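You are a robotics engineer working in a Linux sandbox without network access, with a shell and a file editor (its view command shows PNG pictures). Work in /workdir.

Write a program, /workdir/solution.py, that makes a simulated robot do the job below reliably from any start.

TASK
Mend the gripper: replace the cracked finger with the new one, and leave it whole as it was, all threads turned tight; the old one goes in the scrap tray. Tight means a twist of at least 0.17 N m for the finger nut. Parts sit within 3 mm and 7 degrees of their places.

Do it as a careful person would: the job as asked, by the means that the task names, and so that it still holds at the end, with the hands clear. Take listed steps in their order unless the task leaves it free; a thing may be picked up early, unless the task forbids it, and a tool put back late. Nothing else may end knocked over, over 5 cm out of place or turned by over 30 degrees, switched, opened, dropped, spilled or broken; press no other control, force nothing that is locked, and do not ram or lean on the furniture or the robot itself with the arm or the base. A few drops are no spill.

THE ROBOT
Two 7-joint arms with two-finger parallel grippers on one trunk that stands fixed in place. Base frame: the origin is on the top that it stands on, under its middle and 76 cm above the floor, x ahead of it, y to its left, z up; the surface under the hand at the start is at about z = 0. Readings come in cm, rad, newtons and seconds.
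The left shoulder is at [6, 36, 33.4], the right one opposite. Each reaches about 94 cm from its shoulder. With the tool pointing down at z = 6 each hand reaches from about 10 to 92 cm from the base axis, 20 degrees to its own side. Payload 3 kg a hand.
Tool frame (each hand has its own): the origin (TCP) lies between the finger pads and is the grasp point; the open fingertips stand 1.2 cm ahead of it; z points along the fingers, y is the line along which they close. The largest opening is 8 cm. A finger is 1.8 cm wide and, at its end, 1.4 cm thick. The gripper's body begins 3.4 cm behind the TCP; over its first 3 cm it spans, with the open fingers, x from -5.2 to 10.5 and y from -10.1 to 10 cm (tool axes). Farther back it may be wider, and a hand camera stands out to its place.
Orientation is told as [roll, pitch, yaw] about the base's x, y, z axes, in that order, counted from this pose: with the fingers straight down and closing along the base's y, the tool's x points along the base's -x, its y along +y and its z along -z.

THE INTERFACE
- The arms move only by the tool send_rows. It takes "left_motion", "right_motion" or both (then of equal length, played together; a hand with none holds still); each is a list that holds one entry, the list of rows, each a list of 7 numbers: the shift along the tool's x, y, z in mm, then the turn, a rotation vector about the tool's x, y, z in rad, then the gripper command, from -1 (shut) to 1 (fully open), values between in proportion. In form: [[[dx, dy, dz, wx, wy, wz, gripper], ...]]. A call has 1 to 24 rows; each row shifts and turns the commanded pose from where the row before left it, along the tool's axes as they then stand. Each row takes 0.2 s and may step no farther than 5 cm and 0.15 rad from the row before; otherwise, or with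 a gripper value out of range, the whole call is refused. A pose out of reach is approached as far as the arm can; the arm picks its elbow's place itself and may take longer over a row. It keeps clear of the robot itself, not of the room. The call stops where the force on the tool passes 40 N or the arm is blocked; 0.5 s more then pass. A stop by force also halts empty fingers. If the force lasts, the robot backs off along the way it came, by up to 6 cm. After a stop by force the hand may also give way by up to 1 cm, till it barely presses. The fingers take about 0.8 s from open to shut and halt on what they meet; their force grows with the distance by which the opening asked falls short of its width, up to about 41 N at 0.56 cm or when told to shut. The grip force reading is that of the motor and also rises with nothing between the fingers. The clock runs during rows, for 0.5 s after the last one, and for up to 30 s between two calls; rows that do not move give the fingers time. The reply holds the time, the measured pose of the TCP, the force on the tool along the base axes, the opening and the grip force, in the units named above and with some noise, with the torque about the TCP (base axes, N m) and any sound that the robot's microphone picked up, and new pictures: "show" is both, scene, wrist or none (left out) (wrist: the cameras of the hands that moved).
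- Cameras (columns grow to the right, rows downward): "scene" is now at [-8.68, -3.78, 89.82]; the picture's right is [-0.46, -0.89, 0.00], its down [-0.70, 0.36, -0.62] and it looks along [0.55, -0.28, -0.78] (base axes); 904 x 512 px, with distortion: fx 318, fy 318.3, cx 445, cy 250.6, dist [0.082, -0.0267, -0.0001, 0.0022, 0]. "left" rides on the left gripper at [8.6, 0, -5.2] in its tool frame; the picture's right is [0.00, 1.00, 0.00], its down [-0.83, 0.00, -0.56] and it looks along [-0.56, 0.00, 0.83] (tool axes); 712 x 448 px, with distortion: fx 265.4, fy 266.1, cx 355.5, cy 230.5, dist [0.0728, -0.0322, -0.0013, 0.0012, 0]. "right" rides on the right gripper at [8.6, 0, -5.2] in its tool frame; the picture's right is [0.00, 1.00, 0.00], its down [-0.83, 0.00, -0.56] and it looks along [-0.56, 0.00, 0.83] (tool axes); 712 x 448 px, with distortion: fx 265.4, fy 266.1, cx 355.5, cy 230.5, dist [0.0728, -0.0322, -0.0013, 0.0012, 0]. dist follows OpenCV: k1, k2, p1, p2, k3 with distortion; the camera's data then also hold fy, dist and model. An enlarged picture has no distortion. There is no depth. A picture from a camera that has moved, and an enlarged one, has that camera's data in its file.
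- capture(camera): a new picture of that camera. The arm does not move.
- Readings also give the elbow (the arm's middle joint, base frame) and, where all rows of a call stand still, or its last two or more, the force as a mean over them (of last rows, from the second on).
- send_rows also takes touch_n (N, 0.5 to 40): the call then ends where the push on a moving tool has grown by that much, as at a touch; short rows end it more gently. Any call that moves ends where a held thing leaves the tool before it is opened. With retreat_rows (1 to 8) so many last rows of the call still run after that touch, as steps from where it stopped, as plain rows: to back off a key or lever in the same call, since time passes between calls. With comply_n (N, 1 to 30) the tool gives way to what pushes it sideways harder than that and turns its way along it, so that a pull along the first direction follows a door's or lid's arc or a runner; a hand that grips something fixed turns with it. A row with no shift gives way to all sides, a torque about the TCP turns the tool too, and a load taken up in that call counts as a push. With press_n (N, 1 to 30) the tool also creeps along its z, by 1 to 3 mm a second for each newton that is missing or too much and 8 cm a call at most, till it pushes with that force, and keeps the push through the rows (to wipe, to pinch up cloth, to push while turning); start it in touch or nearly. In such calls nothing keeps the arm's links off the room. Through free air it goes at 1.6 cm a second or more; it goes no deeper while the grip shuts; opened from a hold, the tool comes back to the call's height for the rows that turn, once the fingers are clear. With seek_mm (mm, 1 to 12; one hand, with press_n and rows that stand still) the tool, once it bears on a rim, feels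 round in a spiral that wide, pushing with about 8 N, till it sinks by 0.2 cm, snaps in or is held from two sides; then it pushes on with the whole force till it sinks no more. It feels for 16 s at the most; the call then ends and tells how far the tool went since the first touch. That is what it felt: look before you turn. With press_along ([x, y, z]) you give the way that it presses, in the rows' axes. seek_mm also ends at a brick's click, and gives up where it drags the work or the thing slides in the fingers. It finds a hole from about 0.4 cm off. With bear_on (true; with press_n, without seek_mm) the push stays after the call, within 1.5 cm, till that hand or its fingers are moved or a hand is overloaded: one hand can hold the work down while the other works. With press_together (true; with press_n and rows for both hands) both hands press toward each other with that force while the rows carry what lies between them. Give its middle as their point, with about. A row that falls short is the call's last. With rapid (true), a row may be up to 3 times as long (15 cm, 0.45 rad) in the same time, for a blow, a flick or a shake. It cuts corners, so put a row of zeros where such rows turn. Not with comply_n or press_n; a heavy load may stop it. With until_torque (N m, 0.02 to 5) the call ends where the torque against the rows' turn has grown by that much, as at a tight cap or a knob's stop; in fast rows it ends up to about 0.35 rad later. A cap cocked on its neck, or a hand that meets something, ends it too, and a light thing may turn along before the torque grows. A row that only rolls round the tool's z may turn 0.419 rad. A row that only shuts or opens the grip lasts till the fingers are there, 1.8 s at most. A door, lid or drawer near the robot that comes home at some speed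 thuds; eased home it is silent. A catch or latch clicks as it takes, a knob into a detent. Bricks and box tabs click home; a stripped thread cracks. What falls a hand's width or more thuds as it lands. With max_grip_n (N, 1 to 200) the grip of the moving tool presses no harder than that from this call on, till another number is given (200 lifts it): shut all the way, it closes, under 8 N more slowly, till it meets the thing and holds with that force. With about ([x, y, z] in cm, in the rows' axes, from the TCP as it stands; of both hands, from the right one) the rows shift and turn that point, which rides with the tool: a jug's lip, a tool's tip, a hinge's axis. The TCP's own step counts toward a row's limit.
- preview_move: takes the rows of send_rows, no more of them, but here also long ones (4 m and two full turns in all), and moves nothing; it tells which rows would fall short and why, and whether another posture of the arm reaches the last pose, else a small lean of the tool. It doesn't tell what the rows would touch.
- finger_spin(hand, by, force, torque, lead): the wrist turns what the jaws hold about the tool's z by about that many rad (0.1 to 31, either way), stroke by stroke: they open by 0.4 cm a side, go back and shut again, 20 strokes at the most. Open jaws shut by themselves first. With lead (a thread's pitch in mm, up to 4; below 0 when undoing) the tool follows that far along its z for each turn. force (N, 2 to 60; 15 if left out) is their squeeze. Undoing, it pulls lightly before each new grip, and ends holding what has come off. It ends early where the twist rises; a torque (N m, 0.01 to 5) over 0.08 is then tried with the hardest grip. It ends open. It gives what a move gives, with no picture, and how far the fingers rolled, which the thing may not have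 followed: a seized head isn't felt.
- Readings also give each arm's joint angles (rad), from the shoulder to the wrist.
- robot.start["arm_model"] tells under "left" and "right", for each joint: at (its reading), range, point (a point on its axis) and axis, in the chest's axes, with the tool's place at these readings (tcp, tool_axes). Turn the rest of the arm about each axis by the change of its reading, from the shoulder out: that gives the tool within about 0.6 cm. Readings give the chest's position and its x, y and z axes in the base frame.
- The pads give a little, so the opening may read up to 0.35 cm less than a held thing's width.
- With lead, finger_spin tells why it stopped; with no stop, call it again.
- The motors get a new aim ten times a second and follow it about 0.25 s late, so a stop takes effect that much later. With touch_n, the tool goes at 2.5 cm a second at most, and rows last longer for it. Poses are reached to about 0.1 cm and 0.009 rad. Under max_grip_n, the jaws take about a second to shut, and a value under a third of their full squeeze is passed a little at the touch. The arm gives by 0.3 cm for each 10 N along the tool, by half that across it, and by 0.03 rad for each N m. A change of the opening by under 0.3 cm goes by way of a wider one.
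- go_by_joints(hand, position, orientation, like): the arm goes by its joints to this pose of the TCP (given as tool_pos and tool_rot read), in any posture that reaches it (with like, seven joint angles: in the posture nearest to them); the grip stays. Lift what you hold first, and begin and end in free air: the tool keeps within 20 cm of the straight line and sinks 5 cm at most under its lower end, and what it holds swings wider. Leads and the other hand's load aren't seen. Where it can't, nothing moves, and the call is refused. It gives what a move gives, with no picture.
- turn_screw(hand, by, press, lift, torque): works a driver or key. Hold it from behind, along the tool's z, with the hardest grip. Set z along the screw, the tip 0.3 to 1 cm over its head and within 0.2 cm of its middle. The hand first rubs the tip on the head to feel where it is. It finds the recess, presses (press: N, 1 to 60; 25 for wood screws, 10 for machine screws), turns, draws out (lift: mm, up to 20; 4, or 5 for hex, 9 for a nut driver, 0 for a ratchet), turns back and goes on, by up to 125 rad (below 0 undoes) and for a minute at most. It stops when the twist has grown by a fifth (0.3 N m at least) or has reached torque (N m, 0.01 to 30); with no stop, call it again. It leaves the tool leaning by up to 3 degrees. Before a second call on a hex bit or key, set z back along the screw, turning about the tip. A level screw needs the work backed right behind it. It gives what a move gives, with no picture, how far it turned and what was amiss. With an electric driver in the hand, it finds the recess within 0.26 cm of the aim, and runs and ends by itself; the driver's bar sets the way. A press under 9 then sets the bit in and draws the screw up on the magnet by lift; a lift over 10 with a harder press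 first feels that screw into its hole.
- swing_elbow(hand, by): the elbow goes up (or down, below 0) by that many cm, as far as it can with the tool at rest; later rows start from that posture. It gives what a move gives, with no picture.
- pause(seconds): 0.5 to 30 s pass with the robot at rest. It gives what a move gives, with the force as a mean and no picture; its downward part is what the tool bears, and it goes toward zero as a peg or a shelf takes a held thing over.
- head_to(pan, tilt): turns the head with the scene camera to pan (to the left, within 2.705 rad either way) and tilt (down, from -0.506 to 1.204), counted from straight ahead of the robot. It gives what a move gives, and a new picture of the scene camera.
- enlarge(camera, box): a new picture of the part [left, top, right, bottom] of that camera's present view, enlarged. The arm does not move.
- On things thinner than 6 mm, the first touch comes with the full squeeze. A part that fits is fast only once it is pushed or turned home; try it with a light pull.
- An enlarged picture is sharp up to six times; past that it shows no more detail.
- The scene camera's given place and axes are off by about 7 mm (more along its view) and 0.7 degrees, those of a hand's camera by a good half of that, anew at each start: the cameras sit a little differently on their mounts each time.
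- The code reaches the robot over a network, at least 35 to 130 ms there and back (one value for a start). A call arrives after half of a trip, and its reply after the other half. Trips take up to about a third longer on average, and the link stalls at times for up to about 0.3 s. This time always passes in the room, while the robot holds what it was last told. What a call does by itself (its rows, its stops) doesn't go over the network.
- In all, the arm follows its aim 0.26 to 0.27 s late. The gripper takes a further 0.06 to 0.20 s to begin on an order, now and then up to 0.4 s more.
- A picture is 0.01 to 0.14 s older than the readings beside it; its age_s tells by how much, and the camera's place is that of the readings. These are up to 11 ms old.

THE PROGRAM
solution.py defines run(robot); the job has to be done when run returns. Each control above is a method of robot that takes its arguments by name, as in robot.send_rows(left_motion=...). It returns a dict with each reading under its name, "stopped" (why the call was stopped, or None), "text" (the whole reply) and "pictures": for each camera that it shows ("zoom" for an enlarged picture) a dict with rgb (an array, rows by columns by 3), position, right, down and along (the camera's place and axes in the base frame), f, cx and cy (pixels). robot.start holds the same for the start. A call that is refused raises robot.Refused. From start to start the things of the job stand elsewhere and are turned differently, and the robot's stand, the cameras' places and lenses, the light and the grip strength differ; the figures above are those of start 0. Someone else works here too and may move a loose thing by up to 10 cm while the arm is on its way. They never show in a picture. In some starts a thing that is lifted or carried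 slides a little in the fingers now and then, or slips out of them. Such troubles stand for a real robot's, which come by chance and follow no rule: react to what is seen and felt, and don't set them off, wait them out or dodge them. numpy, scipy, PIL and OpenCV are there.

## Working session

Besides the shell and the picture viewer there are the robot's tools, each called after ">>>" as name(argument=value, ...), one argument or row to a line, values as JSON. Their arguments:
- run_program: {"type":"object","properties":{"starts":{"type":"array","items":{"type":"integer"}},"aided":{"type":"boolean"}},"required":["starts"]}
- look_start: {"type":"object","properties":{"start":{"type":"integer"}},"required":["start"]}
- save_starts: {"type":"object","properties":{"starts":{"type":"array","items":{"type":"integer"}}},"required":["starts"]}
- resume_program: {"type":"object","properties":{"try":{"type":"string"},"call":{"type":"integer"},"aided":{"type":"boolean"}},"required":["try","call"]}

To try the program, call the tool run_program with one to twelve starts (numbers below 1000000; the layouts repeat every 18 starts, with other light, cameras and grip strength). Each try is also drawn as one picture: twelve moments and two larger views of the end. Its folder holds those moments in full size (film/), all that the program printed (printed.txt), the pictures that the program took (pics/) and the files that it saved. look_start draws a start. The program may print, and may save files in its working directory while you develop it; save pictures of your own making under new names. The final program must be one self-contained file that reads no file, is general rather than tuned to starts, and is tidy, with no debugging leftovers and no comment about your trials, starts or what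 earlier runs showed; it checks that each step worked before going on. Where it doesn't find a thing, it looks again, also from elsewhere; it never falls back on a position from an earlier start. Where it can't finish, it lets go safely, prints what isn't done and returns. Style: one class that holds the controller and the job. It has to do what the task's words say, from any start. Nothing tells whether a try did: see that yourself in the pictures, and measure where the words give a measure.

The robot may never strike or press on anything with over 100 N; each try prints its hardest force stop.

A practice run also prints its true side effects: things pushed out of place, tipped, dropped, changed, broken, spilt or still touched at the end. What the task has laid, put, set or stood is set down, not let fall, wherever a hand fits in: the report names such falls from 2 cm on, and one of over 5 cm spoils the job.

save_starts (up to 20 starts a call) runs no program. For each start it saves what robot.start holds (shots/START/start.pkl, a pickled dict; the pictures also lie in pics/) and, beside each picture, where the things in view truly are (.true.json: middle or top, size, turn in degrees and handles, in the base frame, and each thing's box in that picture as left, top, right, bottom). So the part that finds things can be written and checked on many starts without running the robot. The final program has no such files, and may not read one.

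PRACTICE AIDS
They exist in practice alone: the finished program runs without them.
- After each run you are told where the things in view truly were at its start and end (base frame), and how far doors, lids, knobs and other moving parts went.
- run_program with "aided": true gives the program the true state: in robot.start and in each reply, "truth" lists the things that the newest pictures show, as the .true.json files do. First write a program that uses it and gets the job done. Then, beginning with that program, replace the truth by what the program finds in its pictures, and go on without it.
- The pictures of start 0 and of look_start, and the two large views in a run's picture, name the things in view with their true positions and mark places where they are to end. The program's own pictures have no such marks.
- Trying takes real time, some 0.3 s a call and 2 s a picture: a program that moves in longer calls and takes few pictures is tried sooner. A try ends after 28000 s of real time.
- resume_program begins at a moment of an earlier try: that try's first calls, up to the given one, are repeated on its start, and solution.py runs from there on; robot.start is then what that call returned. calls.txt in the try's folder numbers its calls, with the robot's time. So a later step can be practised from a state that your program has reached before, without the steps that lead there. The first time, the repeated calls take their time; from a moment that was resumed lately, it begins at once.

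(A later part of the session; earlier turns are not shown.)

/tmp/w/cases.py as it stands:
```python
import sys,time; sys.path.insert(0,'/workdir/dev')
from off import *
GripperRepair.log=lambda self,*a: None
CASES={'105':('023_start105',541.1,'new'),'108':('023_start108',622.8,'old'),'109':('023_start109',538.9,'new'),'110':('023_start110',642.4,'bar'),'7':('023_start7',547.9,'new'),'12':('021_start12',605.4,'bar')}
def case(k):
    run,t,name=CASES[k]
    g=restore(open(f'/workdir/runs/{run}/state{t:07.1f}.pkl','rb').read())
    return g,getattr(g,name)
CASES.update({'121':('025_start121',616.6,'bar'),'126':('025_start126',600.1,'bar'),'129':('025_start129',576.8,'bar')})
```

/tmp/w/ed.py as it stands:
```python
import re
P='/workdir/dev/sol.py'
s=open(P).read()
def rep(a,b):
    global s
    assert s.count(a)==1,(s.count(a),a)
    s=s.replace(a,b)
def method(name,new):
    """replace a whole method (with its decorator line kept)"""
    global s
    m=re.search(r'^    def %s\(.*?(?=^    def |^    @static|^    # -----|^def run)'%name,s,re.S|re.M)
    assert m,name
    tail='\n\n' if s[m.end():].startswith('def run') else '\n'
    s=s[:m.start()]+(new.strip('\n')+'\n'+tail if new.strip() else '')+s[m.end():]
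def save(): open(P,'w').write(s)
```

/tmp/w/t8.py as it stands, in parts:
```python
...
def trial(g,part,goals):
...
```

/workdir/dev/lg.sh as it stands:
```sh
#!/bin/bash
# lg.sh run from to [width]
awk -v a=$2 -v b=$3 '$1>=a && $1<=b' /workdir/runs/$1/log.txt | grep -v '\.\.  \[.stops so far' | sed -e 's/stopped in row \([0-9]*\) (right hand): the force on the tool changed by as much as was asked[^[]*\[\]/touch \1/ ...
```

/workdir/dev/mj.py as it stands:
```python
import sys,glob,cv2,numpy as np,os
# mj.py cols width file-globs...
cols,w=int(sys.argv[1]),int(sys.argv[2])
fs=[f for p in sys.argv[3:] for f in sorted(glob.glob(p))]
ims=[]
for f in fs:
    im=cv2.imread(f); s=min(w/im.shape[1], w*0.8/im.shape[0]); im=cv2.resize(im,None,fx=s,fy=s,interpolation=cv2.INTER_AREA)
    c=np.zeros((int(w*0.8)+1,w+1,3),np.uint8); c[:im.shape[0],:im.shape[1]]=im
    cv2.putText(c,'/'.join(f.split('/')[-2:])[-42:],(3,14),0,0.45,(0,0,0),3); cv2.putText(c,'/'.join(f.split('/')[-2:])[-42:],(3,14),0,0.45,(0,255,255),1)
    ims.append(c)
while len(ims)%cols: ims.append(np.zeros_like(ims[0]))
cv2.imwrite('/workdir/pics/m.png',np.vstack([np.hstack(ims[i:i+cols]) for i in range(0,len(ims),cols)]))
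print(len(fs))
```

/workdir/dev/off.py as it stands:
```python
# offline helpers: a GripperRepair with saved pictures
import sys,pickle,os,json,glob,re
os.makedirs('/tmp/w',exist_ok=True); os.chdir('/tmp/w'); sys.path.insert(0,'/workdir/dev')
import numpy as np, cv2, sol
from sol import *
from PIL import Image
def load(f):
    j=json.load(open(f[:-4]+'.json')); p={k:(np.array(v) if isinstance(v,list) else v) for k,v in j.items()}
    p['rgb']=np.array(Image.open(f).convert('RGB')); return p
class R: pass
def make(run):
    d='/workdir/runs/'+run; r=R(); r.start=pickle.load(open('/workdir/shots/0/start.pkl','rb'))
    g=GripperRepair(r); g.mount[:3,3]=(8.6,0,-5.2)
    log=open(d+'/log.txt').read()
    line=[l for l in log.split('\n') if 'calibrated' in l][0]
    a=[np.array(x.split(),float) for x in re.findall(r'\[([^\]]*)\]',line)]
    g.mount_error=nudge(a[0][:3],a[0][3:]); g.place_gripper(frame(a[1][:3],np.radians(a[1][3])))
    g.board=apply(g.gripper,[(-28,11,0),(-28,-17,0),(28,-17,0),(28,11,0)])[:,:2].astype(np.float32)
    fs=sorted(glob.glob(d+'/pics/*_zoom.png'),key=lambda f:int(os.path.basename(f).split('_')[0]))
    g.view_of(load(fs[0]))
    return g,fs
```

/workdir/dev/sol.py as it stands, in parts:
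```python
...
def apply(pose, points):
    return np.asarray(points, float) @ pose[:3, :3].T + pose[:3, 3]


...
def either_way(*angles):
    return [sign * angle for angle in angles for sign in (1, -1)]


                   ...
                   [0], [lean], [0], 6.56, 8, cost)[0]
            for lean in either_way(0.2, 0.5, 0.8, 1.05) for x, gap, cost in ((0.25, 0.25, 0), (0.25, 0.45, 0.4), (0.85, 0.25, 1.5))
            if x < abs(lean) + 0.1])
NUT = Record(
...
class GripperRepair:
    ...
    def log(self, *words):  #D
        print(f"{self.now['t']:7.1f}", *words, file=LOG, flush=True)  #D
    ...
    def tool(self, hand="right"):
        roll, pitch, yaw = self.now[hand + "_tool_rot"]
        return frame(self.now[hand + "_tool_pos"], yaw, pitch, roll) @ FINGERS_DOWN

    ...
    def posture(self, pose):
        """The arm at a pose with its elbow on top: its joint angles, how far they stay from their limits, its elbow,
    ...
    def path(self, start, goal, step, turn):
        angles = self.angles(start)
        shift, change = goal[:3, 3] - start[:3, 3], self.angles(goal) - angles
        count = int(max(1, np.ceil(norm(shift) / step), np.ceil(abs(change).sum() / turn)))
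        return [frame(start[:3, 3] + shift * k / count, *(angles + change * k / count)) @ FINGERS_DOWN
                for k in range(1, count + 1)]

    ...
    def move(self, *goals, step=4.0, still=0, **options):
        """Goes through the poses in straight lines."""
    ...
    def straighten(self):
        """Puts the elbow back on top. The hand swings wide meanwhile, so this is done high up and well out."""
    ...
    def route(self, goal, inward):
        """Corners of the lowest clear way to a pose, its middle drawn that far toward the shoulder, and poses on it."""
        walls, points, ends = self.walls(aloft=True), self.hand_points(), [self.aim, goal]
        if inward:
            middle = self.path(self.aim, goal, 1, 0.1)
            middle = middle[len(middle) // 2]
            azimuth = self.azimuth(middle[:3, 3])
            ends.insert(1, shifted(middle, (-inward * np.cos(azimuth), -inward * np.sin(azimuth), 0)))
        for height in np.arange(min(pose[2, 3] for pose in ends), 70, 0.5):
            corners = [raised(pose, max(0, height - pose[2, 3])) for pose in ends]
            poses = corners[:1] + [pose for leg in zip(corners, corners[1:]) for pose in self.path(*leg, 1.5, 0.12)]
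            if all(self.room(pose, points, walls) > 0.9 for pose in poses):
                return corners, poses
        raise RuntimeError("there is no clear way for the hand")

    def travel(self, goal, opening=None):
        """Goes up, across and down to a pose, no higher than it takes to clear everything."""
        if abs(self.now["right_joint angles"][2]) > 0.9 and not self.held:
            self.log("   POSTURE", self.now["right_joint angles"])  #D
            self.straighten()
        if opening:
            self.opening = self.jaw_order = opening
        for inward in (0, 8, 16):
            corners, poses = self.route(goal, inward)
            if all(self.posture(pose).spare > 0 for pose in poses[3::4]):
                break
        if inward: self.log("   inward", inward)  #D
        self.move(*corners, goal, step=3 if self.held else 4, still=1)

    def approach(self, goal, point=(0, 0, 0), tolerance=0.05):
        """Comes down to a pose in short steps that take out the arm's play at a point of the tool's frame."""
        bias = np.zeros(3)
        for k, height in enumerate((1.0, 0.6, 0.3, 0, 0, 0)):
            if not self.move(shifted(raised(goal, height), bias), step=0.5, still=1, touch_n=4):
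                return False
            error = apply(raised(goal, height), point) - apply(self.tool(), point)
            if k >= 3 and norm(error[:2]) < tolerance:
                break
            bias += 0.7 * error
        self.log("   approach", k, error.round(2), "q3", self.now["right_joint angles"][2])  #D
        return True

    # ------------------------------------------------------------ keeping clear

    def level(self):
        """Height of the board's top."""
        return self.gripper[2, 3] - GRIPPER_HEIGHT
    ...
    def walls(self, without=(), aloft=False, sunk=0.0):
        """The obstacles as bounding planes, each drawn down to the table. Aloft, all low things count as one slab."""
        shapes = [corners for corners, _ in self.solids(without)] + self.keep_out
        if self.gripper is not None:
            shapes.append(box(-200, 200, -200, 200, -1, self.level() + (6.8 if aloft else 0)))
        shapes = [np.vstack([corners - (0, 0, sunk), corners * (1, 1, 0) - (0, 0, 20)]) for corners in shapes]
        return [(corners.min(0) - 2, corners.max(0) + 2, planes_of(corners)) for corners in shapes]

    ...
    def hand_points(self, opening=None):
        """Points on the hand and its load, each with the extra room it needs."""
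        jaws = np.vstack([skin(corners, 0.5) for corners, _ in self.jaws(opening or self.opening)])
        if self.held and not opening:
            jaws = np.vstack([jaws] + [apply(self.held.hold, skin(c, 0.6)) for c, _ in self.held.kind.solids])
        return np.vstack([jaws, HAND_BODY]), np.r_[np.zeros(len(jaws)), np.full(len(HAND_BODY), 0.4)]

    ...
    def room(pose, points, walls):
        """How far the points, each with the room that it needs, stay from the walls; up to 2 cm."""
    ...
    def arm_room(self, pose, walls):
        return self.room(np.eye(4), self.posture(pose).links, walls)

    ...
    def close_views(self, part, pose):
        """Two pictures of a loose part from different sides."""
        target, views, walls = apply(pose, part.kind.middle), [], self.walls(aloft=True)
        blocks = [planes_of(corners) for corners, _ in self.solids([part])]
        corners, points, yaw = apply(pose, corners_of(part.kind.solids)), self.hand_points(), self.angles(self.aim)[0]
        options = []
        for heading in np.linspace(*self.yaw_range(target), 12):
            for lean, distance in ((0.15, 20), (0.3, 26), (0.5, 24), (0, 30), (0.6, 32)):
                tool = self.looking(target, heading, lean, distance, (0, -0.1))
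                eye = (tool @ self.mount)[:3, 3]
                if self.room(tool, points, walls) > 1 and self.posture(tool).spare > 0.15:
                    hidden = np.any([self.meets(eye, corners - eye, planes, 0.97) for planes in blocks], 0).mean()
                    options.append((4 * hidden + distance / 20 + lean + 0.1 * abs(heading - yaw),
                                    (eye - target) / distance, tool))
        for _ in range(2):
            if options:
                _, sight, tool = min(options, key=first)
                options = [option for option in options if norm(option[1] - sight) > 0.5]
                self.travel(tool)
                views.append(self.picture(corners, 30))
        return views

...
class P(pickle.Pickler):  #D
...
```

```bash
cd /workdir && cat > /tmp/w/e8.py <<'E'
exec(open('/tmp/w/ed.py').read())
rep('''            for lean in either_way(0.2, 0.5, 0.8, 1.05) for x, gap, cost in ((0.25, 0.25, 0), (0.25, 0.45, 0.4), (0.85, 0.25, 1.5))
            if x < abs(lean) + 0.1])''','''            for x, gap, cost in ((0.25, 0.25, 0), (0.25, 0.45, 0.4), (0.85, 0.25, 1.5), (1.25, 0.25, 3))
            for lean in either_way(0.2, 0.5, 0.8, 1.05) if x < abs(lean) * 3])''')
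method('travel','''
    def travel(self, goal, opening=None):
        """Goes up, across and down to a pose, no higher than it takes to clear everything."""
        if abs(self.now["right_joint angles"][2]) > 0.9 and not self.held:
            self.log("   POSTURE", self.now["right_joint angles"])  #D
            self.straighten()
        if opening:
            self.opening = self.jaw_order = opening
        for inward in (0, 8, 16):
            corners, poses = self.route(goal, inward)
            if all(self.posture(pose).spare > 0 for pose in poses[3::4]):
                break
        if inward: self.log("   inward", inward)  #D
        way, step = [], 3 if self.held else 4
        for start, corner in zip([self.aim] + corners, corners):
            for pose in self.path(start, corner, 1.5, 0.12):
                if pose[:3, 2] @ self.aim[:3, 2] < np.cos(0.35):
                    self.move(*way, pose, step=step)
                    self.lift_elbow()
                    way = []
            way.append(corner)
        self.move(*way, goal, step=step, still=1)
        self.lift_elbow()

    def lift_elbow(self):
        """The elbow sinks as the tool leans sideways, and has to be put back on top."""
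        if norm(self.now["right_elbow"] - self.posture(self.aim).elbow) > 7:
            before = self.now["right_joint angles"]  #D
            self.now = self.robot.swing_elbow(hand="right", by=25)
            self.log("   elbow", before, self.now["right_joint angles"], round(norm(self.now["right_elbow"] - self.posture(self.aim).elbow), 1), self.now["stopped"], (self.tool() - self.aim)[:3, 3].round(2))  #D
''')
rep('''            if all(self.room(pose, points, walls) > 0.9 for pose in poses):
''','''            if (all(self.room(pose, points, walls) > 0.9 for pose in poses)
                    and all(self.arm_room(pose, walls) > 1.5 for pose in poses[::-3])):
''')
rep('''                if self.room(tool, points, walls) > 1 and self.posture(tool).spare > 0.15:''',
'''                if min(self.room(tool, points, walls), self.arm_room(tool, walls)) > 1 and self.posture(tool).spare > 0.15:''')
save()
E
python3 /tmp/w/e8.py; cd /tmp/w && time python3 t8.py; cat t3.py; cat t5.py | head -50
```

```text
105 new finger 1444 13 True SD66(13s)
108 cracked finger 1441 1 True D87(7s)
109 new finger 898 6 True SD0(14s)
110 clamp bar 922 24 True SD11(6s)
7 new finger 1417 18 True SD66(8s)
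12 clamp bar 880 24 True SD11(5s)
121 clamp bar 868 24 True S-FAIL(6s)
126 clamp bar 868 24 True S-FAIL(11s)
129 clamp bar 874 24 True S-FAIL(5s)
import sys,time; sys.path.insert(0,'/workdir/dev')
from off import *
GripperRepair.log=lambda self,*a: None
g,fs=make(sys.argv[2])
g.find_board(g.view_of(load(fs[0])))
g.found(g.tray,frame((39.6,-41.7,0.9),np.radians(45)))
rng=np.random.default_rng(int(sys.argv[3]))
g.aim=frame((55,-25,30))@FINGERS_DOWN
def trial(part,goals,pose):
    part.state,part.pose='loose',pose
    t=time.time(); chain=''
    for attempt in range(7):
        if part.kind is not NUT or tilt_of(part)<0.5 or attempt>4:
            gr=g.plan(part,goals(part),g.all_grasps(part) if part is g.old else part.kind.grasps)
            if gr is not None: chain+='D'; break
        d=g.righting(part); chain+='R' if d else 'S'; d=d or g.shifting(part)
        if not d: chain+='-FAIL'; break
        gr,spots=d; part.state='held'
        goal=g.easiest(spots,inv(gr.pose),gr.opening,g.walls(sunk=0.4),0)[1]; part.state='loose'
        down=-goal[2,:3]
        best=max(((np.dot(down,turn[:3,:3]@np.array(r)/norm(r)),turn[:3,:3]@np.array(r)) for r in part.kind.rests for turn in part.kind.turns),key=first)[1]
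        d=goal[:3,:3]@best/norm(best); ax=np.cross(d,(0,0,-1)); 
        R=nudge((0,0,0),ax/max(norm(ax),1e-9)*np.arccos(np.clip(-d[2],-1,1)))
        mid=apply(goal,part.kind.middle); p=R@goal; p=shifted(p,mid-apply(p,part.kind.middle))
        part.pose=raised(p,g.level()-apply(p,corners_of(part.kind.solids))[:,2].min())
        if chain.endswith('SSS'): chain+='-LOOP'; break
    else: chain+='-LOOP'
    return f'{chain}({time.time()-t:.0f}s)'
for n in g.nuts+[g.bar,g.old]: n.state='lost'
if __name__=='__main__':
  for key in sys.argv[4:]:
    name,r=key.split(':'); part,goals={'new':(g.new,g.seats),'old':(g.old,g.tray_spots),'bar':(g.bar,g.seats),'nut':(g.nuts[0],g.seats)}[name]
    for rest in [part.kind.rests[int(c)] for c in r]:
        out=[]
        for k in range(int(sys.argv[1])):
            u,v=[(rng.uniform(13,26),rng.uniform(-14,8)),(rng.uniform(-4,14),rng.uniform(-15,-9)),(rng.uniform(13,26),rng.uniform(-14,8)),(rng.uniform(0,12),rng.uniform(8,10))][k%4]
            yaw=rng.uniform(0,6.28)
            pose=g.resting(part.kind,rest,apply(g.gripper,(u,v,-GRIPPER_HEIGHT)),yaw)
            out.append(f'{u:.0f},{v:.0f},{np.degrees(yaw):.0f}:'+trial(part,goals,pose))
        print(part.name,rest,*out,flush=True)
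    part.state='lost'
# Monte Carlo: a part that was moved next to the housing
import sys; args=sys.argv[1:]; sys.argv=['x','1','018_start3',args[0]]
exec(open('/tmp/w/t3.py').read().split("if __name__")[0])
name=args[1]
part,goals={'new':(g.new,g.seats),'bar':(g.bar,g.seats),'nut':(g.nuts[0],g.seats),'lnut':(g.nuts[0],g.seats)}[name]
if name!='new': g.new.state,g.new.pose='mounted',g.gripper@g.new.seat
if 'nut' in name: g.bar.state='mounted'
shapes=[cv2.convexHull(apply(inv(g.gripper),c)[:,:2].astype(np.float32)) for c,_ in placed(g.gripper,HOUSING)]
n=0
while n<int(args[2]):
    u,v,yaw=rng.uniform(-3,17),rng.uniform(-12,11),rng.uniform(0,6.28)
    pose=g.resting(part.kind,part.kind.rests[name=='lnut'],apply(g.gripper,(u,v,-GRIPPER_HEIGHT)),yaw+yaw_of(g.gripper))
    pts=np.vstack([apply(inv(g.gripper)@pose,skin(c,0.5)) for c,_ in part.kind.solids])[:,:2]
    gap=min(-cv2.pointPolygonTest(sh,tuple(map(float,p)),True) for sh in shapes for p in pts)
    if not 0.2<gap<4: continue
    n+=1
    print(name,f'u{u:.1f} v{v:.1f} yaw{np.degrees(yaw):.0f} gap{gap:.1f}',trial(part,goals,pose),flush=True)
real	1m16.453s
user	1m16.469s
sys	0m0.082s
```

```bash
cd /tmp/w && cat > t12.py <<'E'
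from cases import *
for k in sys.argv[1:]:
    g,part=case(k); walls=g.walls()
    for gr in part.kind.grasps:
      for turn in part.kind.turns:
        pose=part.pose@turn@gr.pose
        if -pose[2,2]<0.3: continue
        loc=inv(g.gripper)@pose
        if loc[0,2]>0: continue
        pts=g.hand_points(gr.opening); P=apply(pose,pts[0]); worst=(9,None,None)
        for i,(lo,hi,pl) in enumerate(walls):
            d=(P@pl[:,:3].T+pl[:,3]).max(1)-pts[1]
            if d.min()<worst[0]: worst=(d.min(),i,pts[0][d.argmin()])
        arm=g.posture(pose)
        print(k,'tcp',loc[:3,3].round(2),'z',loc[:3,2].round(2),'x',loc[:3,0].round(1),'room %.2f'%worst[0],worst[1],len(walls),worst[2].round(1),'spare %.2f'%arm.spare,arm.joints.round(2),'links %.1f'%g.arm_room(pose,walls))
E
python3 t12.py 126 | cut -c1-220
```

```text
126 tcp [12.71 -2.77 -7.01] z [-0.18 -0.   -0.98] x [-1.   0.   0.2] room -2.53 7 30 [ 7.9  2.5 -4.4] spare 1.02 [ 0.31  0.71 -0.    1.85 -0.12  0.74 -0.37] links 2.0
126 tcp [12.71 -2.77 -7.01] z [-0.18 -0.   -0.98] x [ 1.  -0.  -0.2] room -1.69 0 30 [-5.4 -0.5 -4.6] spare 0.14 [ 0.31  0.71 -0.    1.85 -0.12  0.74 -3.51] links 2.0
126 tcp [12.7  -2.77 -6.89] z [-0.46  0.   -0.89] x [-0.9  0.   0.5] room -0.59 7 30 [ 7.9  2.5 -4.4] spare 0.88 [ 0.35  0.85  0.    1.56 -0.21  1.18 -0.3 ] links 2.0
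126 tcp [12.7  -2.77 -6.89] z [-0.46  0.   -0.89] x [ 0.9 -0.  -0.5] room -1.24 14 30 [ 7.9 -2.5 -4.4] spare 0.21 [ 0.35  0.85  0.    1.56 -0.21  1.18 -3.44] links 2.0
126 tcp [12.7  -2.77 -6.9 ] z [-0.7   0.   -0.71] x [-0.7  0.   0.7] room -0.72 14 30 [-5.4  2.5 -6.4] spare 0.61 [ 0.39  1.08 -0.    1.16 -0.27  1.63 -0.29] links 2.0
126 tcp [12.7  -2.77 -6.9 ] z [-0.7   0.   -0.71] x [ 0.7 -0.  -0.7] room -2.81 29 30 [10.6 -2.5 -4.4] spare 0.21 [ 0.39  1.08 -0.    1.16 -0.27  1.63 -3.44] links 2.0
126 tcp [12.71 -2.77 -7.02] z [-0.86  0.01 -0.52] x [-0.5  0.   0.9] room -1.24 14 30 [-5.4  2.5 -7.3] spare -1.00 [ 0.42  1.55 -0.    0.36 -0.36  2.19 -0.4 ] links 2.0
126 tcp [12.71 -2.77 -7.02] z [-0.86  0.01 -0.52] x [ 0.5 -0.  -0.9] room -5.43 29 30 [10.6 -2.5 -4.4] spare -1.00 [ 0.43  1.61  0.    0.26 -0.37  2.24 -3.55] links 2.0
126 tcp [12.7  -2.77 -6.81] z [-0.18 -0.   -0.98] x [-1.   0.   0.2] room -2.33 7 30 [ 7.9  2.5 -4.4] spare 1.02 [ 0.31  0.71  0.    1.85 -0.12  0.74 -0.37] links 2.0
126 tcp [12.7  -2.77 -6.81] z [-0.18 -0.   -0.98] x [ 1.  -0.  -0.2] room -1.64 0 30 [-5.4 -2.5 -4.6] spare 0.14 [ 0.31  0.71  0.    1.85 -0.12  0.74 -3.51] links 2.0
126 tcp [12.7  -2.76 -6.69] z [-0.46  0.   -0.89] x [-0.9  0.   0.5] room -0.50 2 30 [ 8.8  0.5 -4.4] spare 0.88 [ 0.35  0.85  0.    1.56 -0.21  1.18 -0.3 ] links 2.0
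126 tcp [12.7  -2.76 -6.69] z [-0.46  0.   -0.89] x [ 0.9 -0.  -0.5] room -1.22 14 30 [ 7.9 -2.5 -4.4] spare 0.21 [ 0.35  0.85 -0.    1.56 -0.21  1.18 -3.44] links 2.0
126 tcp [12.7  -2.76 -6.7 ] z [-0.7   0.   -0.71] x [-0.7  0.   0.7] room -0.72 14 30 [-5.4  2.5 -6.4] spare 0.61 [ 0.39  1.08 -0.    1.16 -0.27  1.63 -0.3 ] links 2.0
126 tcp [12.7  -2.76 -6.7 ] z [-0.7   0.   -0.71] x [ 0.7 -0.  -0.7] room -2.61 29 30 [10.6 -2.5 -4.4] spare 0.21 [ 0.39  1.08  0.    1.16 -0.27  1.63 -3.44] links 2.0
126 tcp [12.7  -2.77 -6.82] z [-0.86  0.01 -0.52] x [-0.5  0.   0.9] room -1.24 14 30 [-5.4  2.5 -7.3] spare -1.00 [ 0.53  1.89 -0.    0.07 -0.76  2.63 -0.78] links 2.0
126 tcp [12.7  -2.77 -6.82] z [-0.86  0.01 -0.52] x [ 0.5 -0.  -0.9] room -5.23 29 30 [10.6 -2.5 -4.4] spare -1.00 [ 0.55  1.9  -0.    0.07 -0.76  2.63 -3.92] links 2.0
126 tcp [13.3  -2.77 -6.87] z [-0.46  0.   -0.89] x [-0.9  0.   0.5] room -0.52 2 30 [ 9.7  0.5 -4.4] spare 0.86 [ 0.35  0.87  0.    1.53 -0.21  1.19 -0.3 ] links 2.0
126 tcp [13.3  -2.77 -6.87] z [-0.46  0.   -0.89] x [ 0.9 -0.  -0.5] room -0.99 14 30 [ 7.  -2.5 -4.4] spare 0.21 [ 0.35  0.87  0.    1.53 -0.21  1.19 -3.44] links 2.0
126 tcp [13.3  -2.77 -6.89] z [-0.7   0.   -0.71] x [-0.7  0.   0.7] room -0.93 14 30 [-5.4  2.5 -6.4] spare 0.56 [ 0.39  1.11  0.    1.11 -0.27  1.65 -0.3 ] links 2.0
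126 tcp [13.3  -2.77 -6.89] z [-0.7   0.   -0.71] x [ 0.7 -0.  -0.7] room -2.80 29 30 [10.6 -2.5 -4.4] spare 0.21 [ 0.39  1.11  0.    1.11 -0.27  1.65 -3.44] links 2.0
126 tcp [13.31 -2.77 -7.01] z [-0.86  0.01 -0.52] x [-0.5  0.   0.9] room -1.25 14 30 [-4.4  2.5 -7.3] spare -1.00 [ 0.37  1.11 -0.    0.84 -0.13  1.76  0.07] links 2.0
126 tcp [13.31 -2.77 -7.01] z [-0.86  0.01 -0.52] x [ 0.5 -0.  -0.9] room -5.41 29 30 [10.6 -2.5 -4.4] spare -1.00 [ 0.37  1.11 -0.    0.84 -0.13  1.76 -3.08] links 2.0
126 tcp [13.7  -2.78 -6.86] z [-0.46  0.   -0.89] x [-0.9  0.   0.5] room -0.52 2 30 [10.6  0.5 -5.3] spare 0.85 [ 0.35  0.88 -0.    1.51 -0.2   1.2  -0.3 ] links 2.0
126 tcp [13.7  -2.78 -6.86] z [-0.46  0.   -0.89] x [ 0.9 -0.  -0.5] room -0.98 14 30 [ 7.  -2.5 -4.4] spare 0.21 [ 0.35  0.88  0.    1.51 -0.2   1.2  -3.44] links 2.0
126 tcp [13.7  -2.78 -6.88] z [-0.7   0.   -0.71] x [-0.7  0.   0.7] room -1.05 14 30 [-5.4  2.5 -5.5] spare 0.53 [ 0.39  1.13 -0.    1.08 -0.27  1.67 -0.3 ] links 2.0
126 tcp [13.7  -2.78 -6.88] z [-0.7   0.   -0.71] x [ 0.7 -0.  -0.7] room -2.79 29 30 [10.6 -2.5 -4.4] spare 0.21 [ 0.39  1.13  0.    1.08 -0.27  1.67 -3.44] links 2.0
126 tcp [13.71 -2.78 -7.  ] z [-0.86  0.01 -0.52] x [-0.5  0.   0.9] room -1.21 14 30 [-5.4  2.5 -6.4] spare -1.00 [0.26 1.08 0.   0.86 0.13 1.79 0.15] links 2.0
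126 tcp [13.71 -2.78 -7.  ] z [-0.86  0.01 -0.52] x [ 0.5 -0.  -0.9] room -5.40 29 30 [10.6 -2.5 -4.4] spare -1.00 [ 0.23  1.08 -0.    0.86  0.13  1.79 -2.99] links 2.0
```

```bash
cd /tmp/w && python3 t12.py 121 | grep "x \[ 0.9" | cut -c1-220; cat > t13.py <<'E'
from t8 import *
for k in sys.argv[1:]:
    g,part=case(k)
    print([apply(inv(g.gripper),n.pose[:3,3]).round(1) for n in g.nuts])
    for n in g.nuts: n.state='lost'
    print(k,trial(g,part,g.seats))
E
python3 t13.py 121 126 129
```

```text
121 tcp [11.95  1.87 -6.93] z [-0.47 -0.   -0.88] x [ 0.9 -0.  -0.5] room -1.30 12 30 [ 8.8  2.5 -4.4] spare 0.25 [ 0.41  0.78  0.    1.7  -0.2   1.13 -3.4 ] links 2.0
121 tcp [11.95  1.87 -6.73] z [-0.47 -0.   -0.88] x [ 0.9 -0.  -0.5] room -1.30 12 30 [ 8.8  2.5 -4.4] spare 0.25 [ 0.41  0.77 -0.    1.7  -0.2   1.13 -3.4 ] links 2.0
121 tcp [12.55  1.87 -6.93] z [-0.47 -0.   -0.88] x [ 0.9 -0.  -0.5] room -1.22 12 30 [ 8.8  2.5 -4.4] spare 0.25 [ 0.42  0.79 -0.    1.67 -0.2   1.14 -3.4 ] links 2.0
121 tcp [12.95  1.87 -6.92] z [-0.47 -0.   -0.88] x [ 0.9 -0.  -0.5] room -1.51 12 30 [ 7.9  2.5 -4.4] spare 0.25 [ 0.42  0.8  -0.    1.65 -0.19  1.15 -3.4 ] links 2.0
[array([22. , -0.7, -8.8]), array([ 19.8, -10.3,  -8.7])]
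121 D46(0s)
[array([ 20. , -10. ,  -8.8]), array([21.9, -0.1, -8.8])]
126 D46(0s)
[array([22. , -0.4, -8.8]), array([ 19.9, -10.4,  -8.8])]
129 D46(0s)
```

```bash
cd /workdir && grep -n "TROUBLE\|INJECT" runs/025_start131/log.txt | cut -c1-170 | head -20; dev/lg.sh 025_start131 937 1130 260 | cut -c1-260 | head -70
```

```text
165:  467.2 INJECT new finger [25.6 -7.   4.2]
168:  471.2 TROUBLE put on the new finger the new finger was dropped on purpose
222:  594.7 INJECT clamp bar [6.9 0.1 4.9]
223:  599.6 TROUBLE put on the clamp bar the clamp bar was dropped on purpose
304:  879.1 TROUBLE put on the finger nut the finger nut slipped out of the hand
337:  936.9 TROUBLE put on the finger nut the arm did not get to its goal
347:  948.6 INJECT finger nut [6.9 2.4 7.5]
348:  952.9 TROUBLE put on the finger nut the finger nut was dropped on purpose
374:  991.9 TROUBLE put on the finger nut the arm did not get to its goal
377:  993.6 TROUBLE put on the finger nut the arm did not get to its goal
380:  995.3 TROUBLE put on the finger nut the arm did not get to its goal
383:  997.1 TROUBLE put on the finger nut the arm did not get to its goal
386:  998.8 TROUBLE put on the finger nut the arm did not get to its goal
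 939.6 TRUE finger nut (68.1, -10.2, 15.6, -166.0, 1)
 942.4 TRUE finger nut (51.4, -24.8, 35.5, -164.0, 27)
 943.5 shows cracked finger 0.96
 943.5 shows scrap tray 0.77
 946.3 TRUE finger nut (55.8, -19.2, 16.8, -166.0, 0)
 947.3 hold finger nut [-0.12 0.08 0.07 0.01 -1.23 0.01] support 0.79 w 2.27
 947.3 hold finger nut [-0.19 0.08 0.13 0.02 1.32 -0.01] support 0.84 w 2.27
 947.3 carry finger nut goal [ 55.72 -19.34 12.34 135.45 0. 0. ] tool [ 55.49 -19.01 15.25 135.48 61.39 0.04]
 948.6 INJECT finger nut [6.9 2.4 7.5]
 952.9 TROUBLE put on the finger nut the finger nut was dropped on purpose
 952.9 STEP put on the finger nut
 955.4 POSTURE [1.995, 1.042, -1.405, 2.487, -0.154, 0.344, -1.449]
 965.8 straightened [0.346, 0.19, -0.016, 1.688, -0.002, 1.264, 0.0] None
 971.5 search finger nut []
 974.7 search finger nut [((0.74), ([ 55.9, -19.2, 15.5])), ((0.51), ([71. , 25.3, 2.8]))]
 982.3 guesses [(0.76), (0.72), (0.8), (0.78), (0.53)]
 982.3 refine finger nut [ 55.75 -19.17 12.52 5.76 -0.87 2.85] mid [ 55.73 -19.26 14.31] tilt 3 moved [ 0.03 0.05 -0.46 0.05 -0.01 0.1 ] support 0.59
 982.3 shows finger nut 0.81
 982.3 shows finger nut 0.83
 982.3 refine finger nut [ 55.26 -19.71 17.83 -138.64 13.06 178.45] mid [ 55.53 -19.4 16.08] tilt 167 moved [-0.16 -0.09 0.62 0.11 -0.21 0.72] support 0.26
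 982.3 shows finger nut 0.65
 982.3 shows finger nut 0.81
 982.3 refine finger nut [ 55.89 -18.69 12.71 -12.34 -1.12 13.68] mid [ 55.77 -19.1 14.46] tilt 14 moved [ 0.03 0.04 -0.19 0.01 0.08 -0.35] support 0.41
 982.3 shows finger nut 0.81
 982.3 shows finger nut 0.84
 982.3 refine finger nut [ 55.66 -19.71 16.61 -139.44 8.17 164.69] mid [ 55.54 -19.19 14.89] tilt 163 moved [-0.13 0.16 -0.63 0.04 0.05 -0.15] support 0.55
 982.3 shows finger nut 0.91
 982.3 shows finger nut 0.69
 982.3 refine finger nut [ 53.7 -19.11 14.45 10.82 64.67 15. ] mid [ 55.33 -19.27 15.19] tilt 66 moved [-0.35 0.05 -0.19 0.1 -0.24 -0.06] support 0.18
 982.3 shows finger nut 0.58
 982.3 shows finger nut 0.58
 982.3 confirm finger nut 0.7
 990.1 guesses [(0.43), (0.43), (0.43), (0.43), (0.42)]
 990.1 confirm finger nut 0
 991.9 .. ['right hand out of reach, approached as far as the arm can: row 4 (row 4: the arm would meet the other arm; short by 2.1 cm and 0.035 rad)'] [0.4, 0.3, 0.7]
 991.9 TROUBLE put on the finger nut the arm did not get to its goal
 991.9 STEP put on the finger nut
 993.6 .. ['right hand out of reach, approached as far as the arm can: row 1 (row 1: the arm would meet the other arm; short by 4.0 cm and 0.07 rad)'] [-0.2, -0.1, -0.6]
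 993.6 TROUBLE put on the finger nut the arm did not get to its goal
 993.6 STEP put on the finger nut
 995.3 .. ['right hand out of reach, approached as far as the arm can: row 1 (row 1: the arm would meet the other arm; short by 3.8 cm and 0.07 rad)'] [-0.4, 0.0, 0.0]
 995.3 TROUBLE put on the finger nut the arm did not get to its goal
 995.3 STEP put on the finger nut
 997.1 .. ['right hand out of reach, approached as far as the arm can: row 1 (row 1: the arm would meet the other arm; short by 4.1 cm and 0.07 rad)'] [-0.1, -0.2, -0.8]
 997.1 TROUBLE put on the finger nut the arm did not get to its goal
 997.1 STEP put on the finger nut
 998.8 .. ['right hand out of reach, approached as far as the arm can: row 1 (row 1: the arm would meet the other arm; short by 4.0 cm and 0.07 rad)'] [-0.5, 0.8, 0.0]
 998.8 TROUBLE put on the finger nut the arm did not get to its goal
 1001.4 .. ['right hand out of reach, approached as far as the arm can: row 1 (row 1: the arm would meet the other arm; short by 4.0 cm and 0.052 rad)'] [1.0, -0.6, -0.1]
 1003.9 .. ['right hand out of reach, approached as far as the arm can: row 1 (row 1: the arm would meet the other arm; short by 4.0 cm and 0.052 rad)'] [0.2, 0.5, -0.9]
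 1006.5 .. ['right hand out of reach, approached as far as the arm can: row 1 (row 1: the arm would meet the other arm; short by 3.8 cm and 0.052 rad)'] [-0.2, 1.1, -0.3]
```

```bash
cd /workdir && grep -n "TROUBLE\|INJECT" runs/025_start124/log.txt | cut -c1-170 | head -20
```

```text
164:  486.1 INJECT new finger [9.9 0.6 6.7]
166:  489.5 TROUBLE put on the new finger the new finger was dropped on purpose
220:  612.1 INJECT clamp bar [6.8 0.  4.9]
221:  617.2 TROUBLE put on the clamp bar the clamp bar was dropped on purpose
281:  711.9 TROUBLE put on the clamp bar the clamp bar sticks on the studs
299:  748.9 TROUBLE put on the clamp bar the clamp bar is no longer where it was
329:  787.7 TROUBLE put on the clamp bar the clamp bar is no longer where it was
359:  827.9 TROUBLE put on the clamp bar the clamp bar is no longer where it was
391:  881.1 TROUBLE put on the clamp bar the clamp bar is no longer where it was
422:  929.4 TROUBLE put on the clamp bar the hand met something on its way to the clamp bar
452:  973.7 TROUBLE put on the clamp bar the clamp bar is no longer where it was
```

```bash
cd /workdir && ls runs/025_start131/ runs/025_start131/film | head -40; python3 dev/mj.py 2 700 runs/025_start131/film/*00*.png runs/025_start128/film/*00*.png runs/025_start122/film/*00*.png runs/025_start125/film/*00*.png 2>&1 | tail -2; dev/lg.sh 025_start124 612 790 230 | grep -v "shows\|refine" | head -70
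```

```text
runs/025_start131/:
calls.txt
d00013.6_gripper.jpg
d00058.3_refine0.16.jpg
d00058.3_refine0.49.jpg
d00058.3_refine0.95.jpg
d00079.0_refine0.67.jpg
d00090.6_inspect.jpg
d00198.1_hold.jpg
d00208.9_refine0.91.jpg
d00224.4_inspect.jpg
d00330.3_hold.jpg
d00341.7_refine0.98.jpg
d00356.5_inspect.jpg
d00379.3_hold.jpg
d00390.2_refine1.00.jpg
d00405.6_inspect.jpg
d00425.2_hold.jpg
d00435.4_refine0.96.jpg
d00453.7_inspect.jpg
d00458.8_refine0.97.jpg
d00490.8_refine0.09.jpg
d00490.8_refine0.24.jpg
d00490.8_refine0.96.jpg
d00490.8_refine0.97.jpg
d00503.3_inspect.jpg
d00509.2_refine0.98.jpg
d00520.9_hold.jpg
d00548.3_inspect.jpg
d00564.3_inspect.jpg
d00577.5_refine1.00.jpg
d00593.2_hold.jpg
d00620.6_refine0.67.jpg
d00620.6_refine0.70.jpg
d00620.6_refine0.91.jpg
d00620.6_refine0.92.jpg
d00631.2_inspect.jpg
d00638.2_refine0.69.jpg
d00650.7_hold.jpg
d00676.5_inspect.jpg
5
 612.1 INJECT clamp bar [6.8 0. 4.9]
 617.2 TROUBLE put on the clamp bar the clamp bar was dropped on purpose
 617.2 STEP put on the clamp bar
 625.8 search clamp bar []
 628.7 search clamp bar [((0.89), ([ 57.7, -20.9, 11.2]))]
 637.3 guesses [(0.69), (0.65), (0.71), (0.71)]
 637.3 confirm clamp bar 0.67
 643.8 search clamp bar []
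 647.2 search clamp bar []
 649.9 search clamp bar []
 653.0 search clamp bar []
 656.1 search clamp bar []
 659.8 search clamp bar []
 666.2 search clamp bar [((0.5), ([ 58.1, -22.6, 12.7]))]
 674.8 guesses [(0.75), (0.75), (0.79), (0.78)]
 674.8 confirm clamp bar 0.76
 674.8 FOUND clamp bar loose [ 57.83 -20.78 10.74] [ 57.41 -21.2 10.79 -142.9 85.79 172.29]
 687.8 inspect 1 [ 0.005 -0.013 0.004 -0.003] support 0.92 [ 0.06 -0.09 -0. 0. ]
 687.8 plan clamp bar 5.01 grasp [ -0.85 0. 1.66 0. -60.16 0. ] 6.56 tool [ 66.41 -8.12 2.64 -46.47 25.66 -0.63]
 687.8 plan clamp bar 4.74 grasp [ -0.85 0. 1.66 0. -60.16 0. ] 6.56 tool [66.71 -7.41 2.64 -1.47 25.66 -0.63]
 687.8 plan clamp bar 5.21 grasp [ -0.85 0. 1.66 0. -60.16 0. ] 6.56 tool [66.84 -7.43 2.49 -0.82 34.01 0.68]
 687.8 plan clamp bar 5.21 grasp [ -0.85 0. 1.66 0. -60.16 0. ] 6.56 tool [ 66.37 -12.36 2.64 43.53 25.66 -0.63]
 687.8 plan clamp bar 4.84 grasp [ -0.85 0. 1.66 0. -60.16 0. ] 6.56 tool [ 65.67 -12.06 2.64 88.53 25.66 -0.63]
 687.8 plan clamp bar 4.59 grasp [ -0.85 0. 1.78 0. -45.84 0. ] 6.56 tool [ 69.75 -26.95 2.65 -91.68 39.99 -0.74]
 687.8 plan clamp bar 4.49 grasp [ -0.85 0. 1.78 0. -45.84 0. ] 6.56 tool [ 70.55 -26.63 2.65 -46.68 39.99 -0.74]
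 687.8 plan clamp bar 4.89 grasp [ -0.85 0. 1.66 0. -60.16 0. ] 6.56 tool [ 70.76 -25.84 2.64 -1.47 25.66 -0.63]
 687.8 plan clamp bar 2.46 grasp [ -1.14 -2.45 0.9 -75.74 -37.1 84.32] None tool [ 59.84 -22.26 11.83 -7.9 14.32 -0. ]
 704.6 approach 3 [-0. 0.01 -0.01] q3 0.564
 706.1 shut clamp bar 2.58 26.8 [0.0, -6.2, 0.1]
 707.9 TRUE new finger (56.1, -21.8, 12.9, 47.0, 0)
 707.9 TRUE clamp bar (57.2, -20.4, 11.5, 49.0, 6)
 707.9 TRUE gripper (52.6, -25.4, 6.9, 47.0, 0)
 707.9 .. touch 6 [4.7, 1.3, 0.1]
 709.4 TRUE clamp bar (57.1, -20.4, 11.1, 48.0, 3)
 710.8 TRUE clamp bar (57.2, -20.4, 11.1, 49.0, 0)
 711.9 FOUND clamp bar loose [ 57.96 -20.71 11.09] [ 57.54 -21.14 11.14 -144.05 85.82 170.66]
 711.9 TROUBLE put on the clamp bar the clamp bar sticks on the studs
 711.9 STEP put on the clamp bar
 732.8 inspect 1 [ 0.097 0.398 -0.003 0.037] support 0.81 [0.05 0.12 0.01 0.01]
 732.8 plan clamp bar 4.81 grasp [ -0.85 0. 1.66 0. -60.16 0. ] 6.56 tool [ 65.72 -7.45 2.65 -44.53 25.72 -0.75]
 732.8 plan clamp bar 4.81 grasp [ -0.85 0. 1.66 0. -60.16 0. ] 6.56 tool [66. -6.74 2.65 0.47 25.72 -0.75]
 732.8 plan clamp bar 5.27 grasp [ -0.85 0. 1.66 0. -60.16 0. ] 6.56 tool [ 65.8 -7.55 2.49 -43.74 33.96 0.82]
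 732.8 plan clamp bar 5.22 grasp [ -0.85 0. 1.66 0. -60.16 0. ] 6.56 tool [66.12 -6.75 2.49 1.26 33.96 0.82]
 732.8 plan clamp bar 5.27 grasp [ -0.85 0. 1.66 0. -60.16 0. ] 6.56 tool [ 65.84 -11.69 2.65 45.47 25.72 -0.75]
 732.8 plan clamp bar 4.56 grasp [ -0.85 0. 1.78 0. -45.84 0. ] 6.56 tool [ 71.21 -27.52 2.66 -89.77 40.04 -0.89]
 732.8 plan clamp bar 4.47 grasp [ -0.85 0. 1.78 0. -45.84 0. ] 6.56 tool [ 71.99 -27.17 2.66 -44.77 40.04 -0.89]
 732.8 plan clamp bar 5.35 grasp [ -0.85 0. 1.66 0. -60.16 0. ] 6.56 tool [ 72.18 -26.38 2.65 0.47 25.72 -0.75]
 732.8 plan clamp bar 1.05 grasp [ -0.78 -2.59 0.57 103.29 6.47 -92.62] None tool [ 59.82 -22.53 11.84 140.95 -14.32 0. ]
 748.9 TROUBLE put on the clamp bar the clamp bar is no longer where it was
 748.9 STEP put on the clamp bar
 755.1 search clamp bar []
 758.0 search clamp bar [((0.64), ([ 57.2, -20.3, 11.2]))]
 766.2 guesses [(0.73), (0.69), (0.8), (0.77)]
 766.2 confirm clamp bar 0.74
 766.2 FOUND clamp bar loose [ 57.41 -20.16 10.78] [ 57.01 -20.61 10.78 -40.84 89.07 -89.72]
 778.3 inspect 1 [0.014 0.223 0.019 0.009] support 0.89 [ 0.05 -0.1 -0.01 0. ]
 778.3 plan clamp bar 5.24 grasp [ -0.85 0. 1.66 0. -60.16 0. ] 6.56 tool [67.25 -7.86 2.57 3.49 29.84 1.07]
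 778.3 plan clamp bar 5.23 grasp [ -0.85 0. 1.66 0. -60.16 0. ] 6.56 tool [67.25 -7.83 2.57 2.42 29.83 -1.07]
 778.3 plan clamp bar 5.25 grasp [ -0.85 0. 1.66 0. -60.16 0. ] 6.56 tool [ 70.42 -26.78 2.57 47.42 29.83 -1.07]
 778.3 plan clamp bar 5.08 grasp [ -0.85 0. 1.78 0. -45.84 0. ] 6.56 tool [ 69.76 -28.76 2.57 -86.14 44.16 1.3 ]
 778.3 plan clamp bar 4.96 grasp [ -0.85 0. 1.78 0. -45.84 0. ] 6.56 tool [ 70.59 -28.38 2.57 -41.14 44.16 1.3 ]
 778.3 plan clamp bar 5.04 grasp [ -0.85 0. 1.66 0. -60.16 0. ] 6.56 tool [ 70.78 -27.54 2.57 3.49 29.84 1.07]
 778.3 plan clamp bar 5.25 grasp [ -0.85 0. 1.66 0. -60.16 0. ] 6.56 tool [ 70.44 -26.8 2.57 48.49 29.84 1.07]
 778.3 plan clamp bar 5.09 grasp [ -0.85 0. 1.78 0. -45.84 0. ] 6.56 tool [ 69.79 -28.76 2.57 -87.95 44.15 -1.3 ]
 778.3 plan clamp bar 1.49 grasp [ -1.11 -2.67 0.75 105.76 14.79 -86.13] None tool [ 59.51 -21.79 11.93 154.16 -14.32 0. ]
 787.7 TROUBLE put on the clamp bar the clamp bar is no longer where it was
 787.7 STEP put on the clamp bar
```

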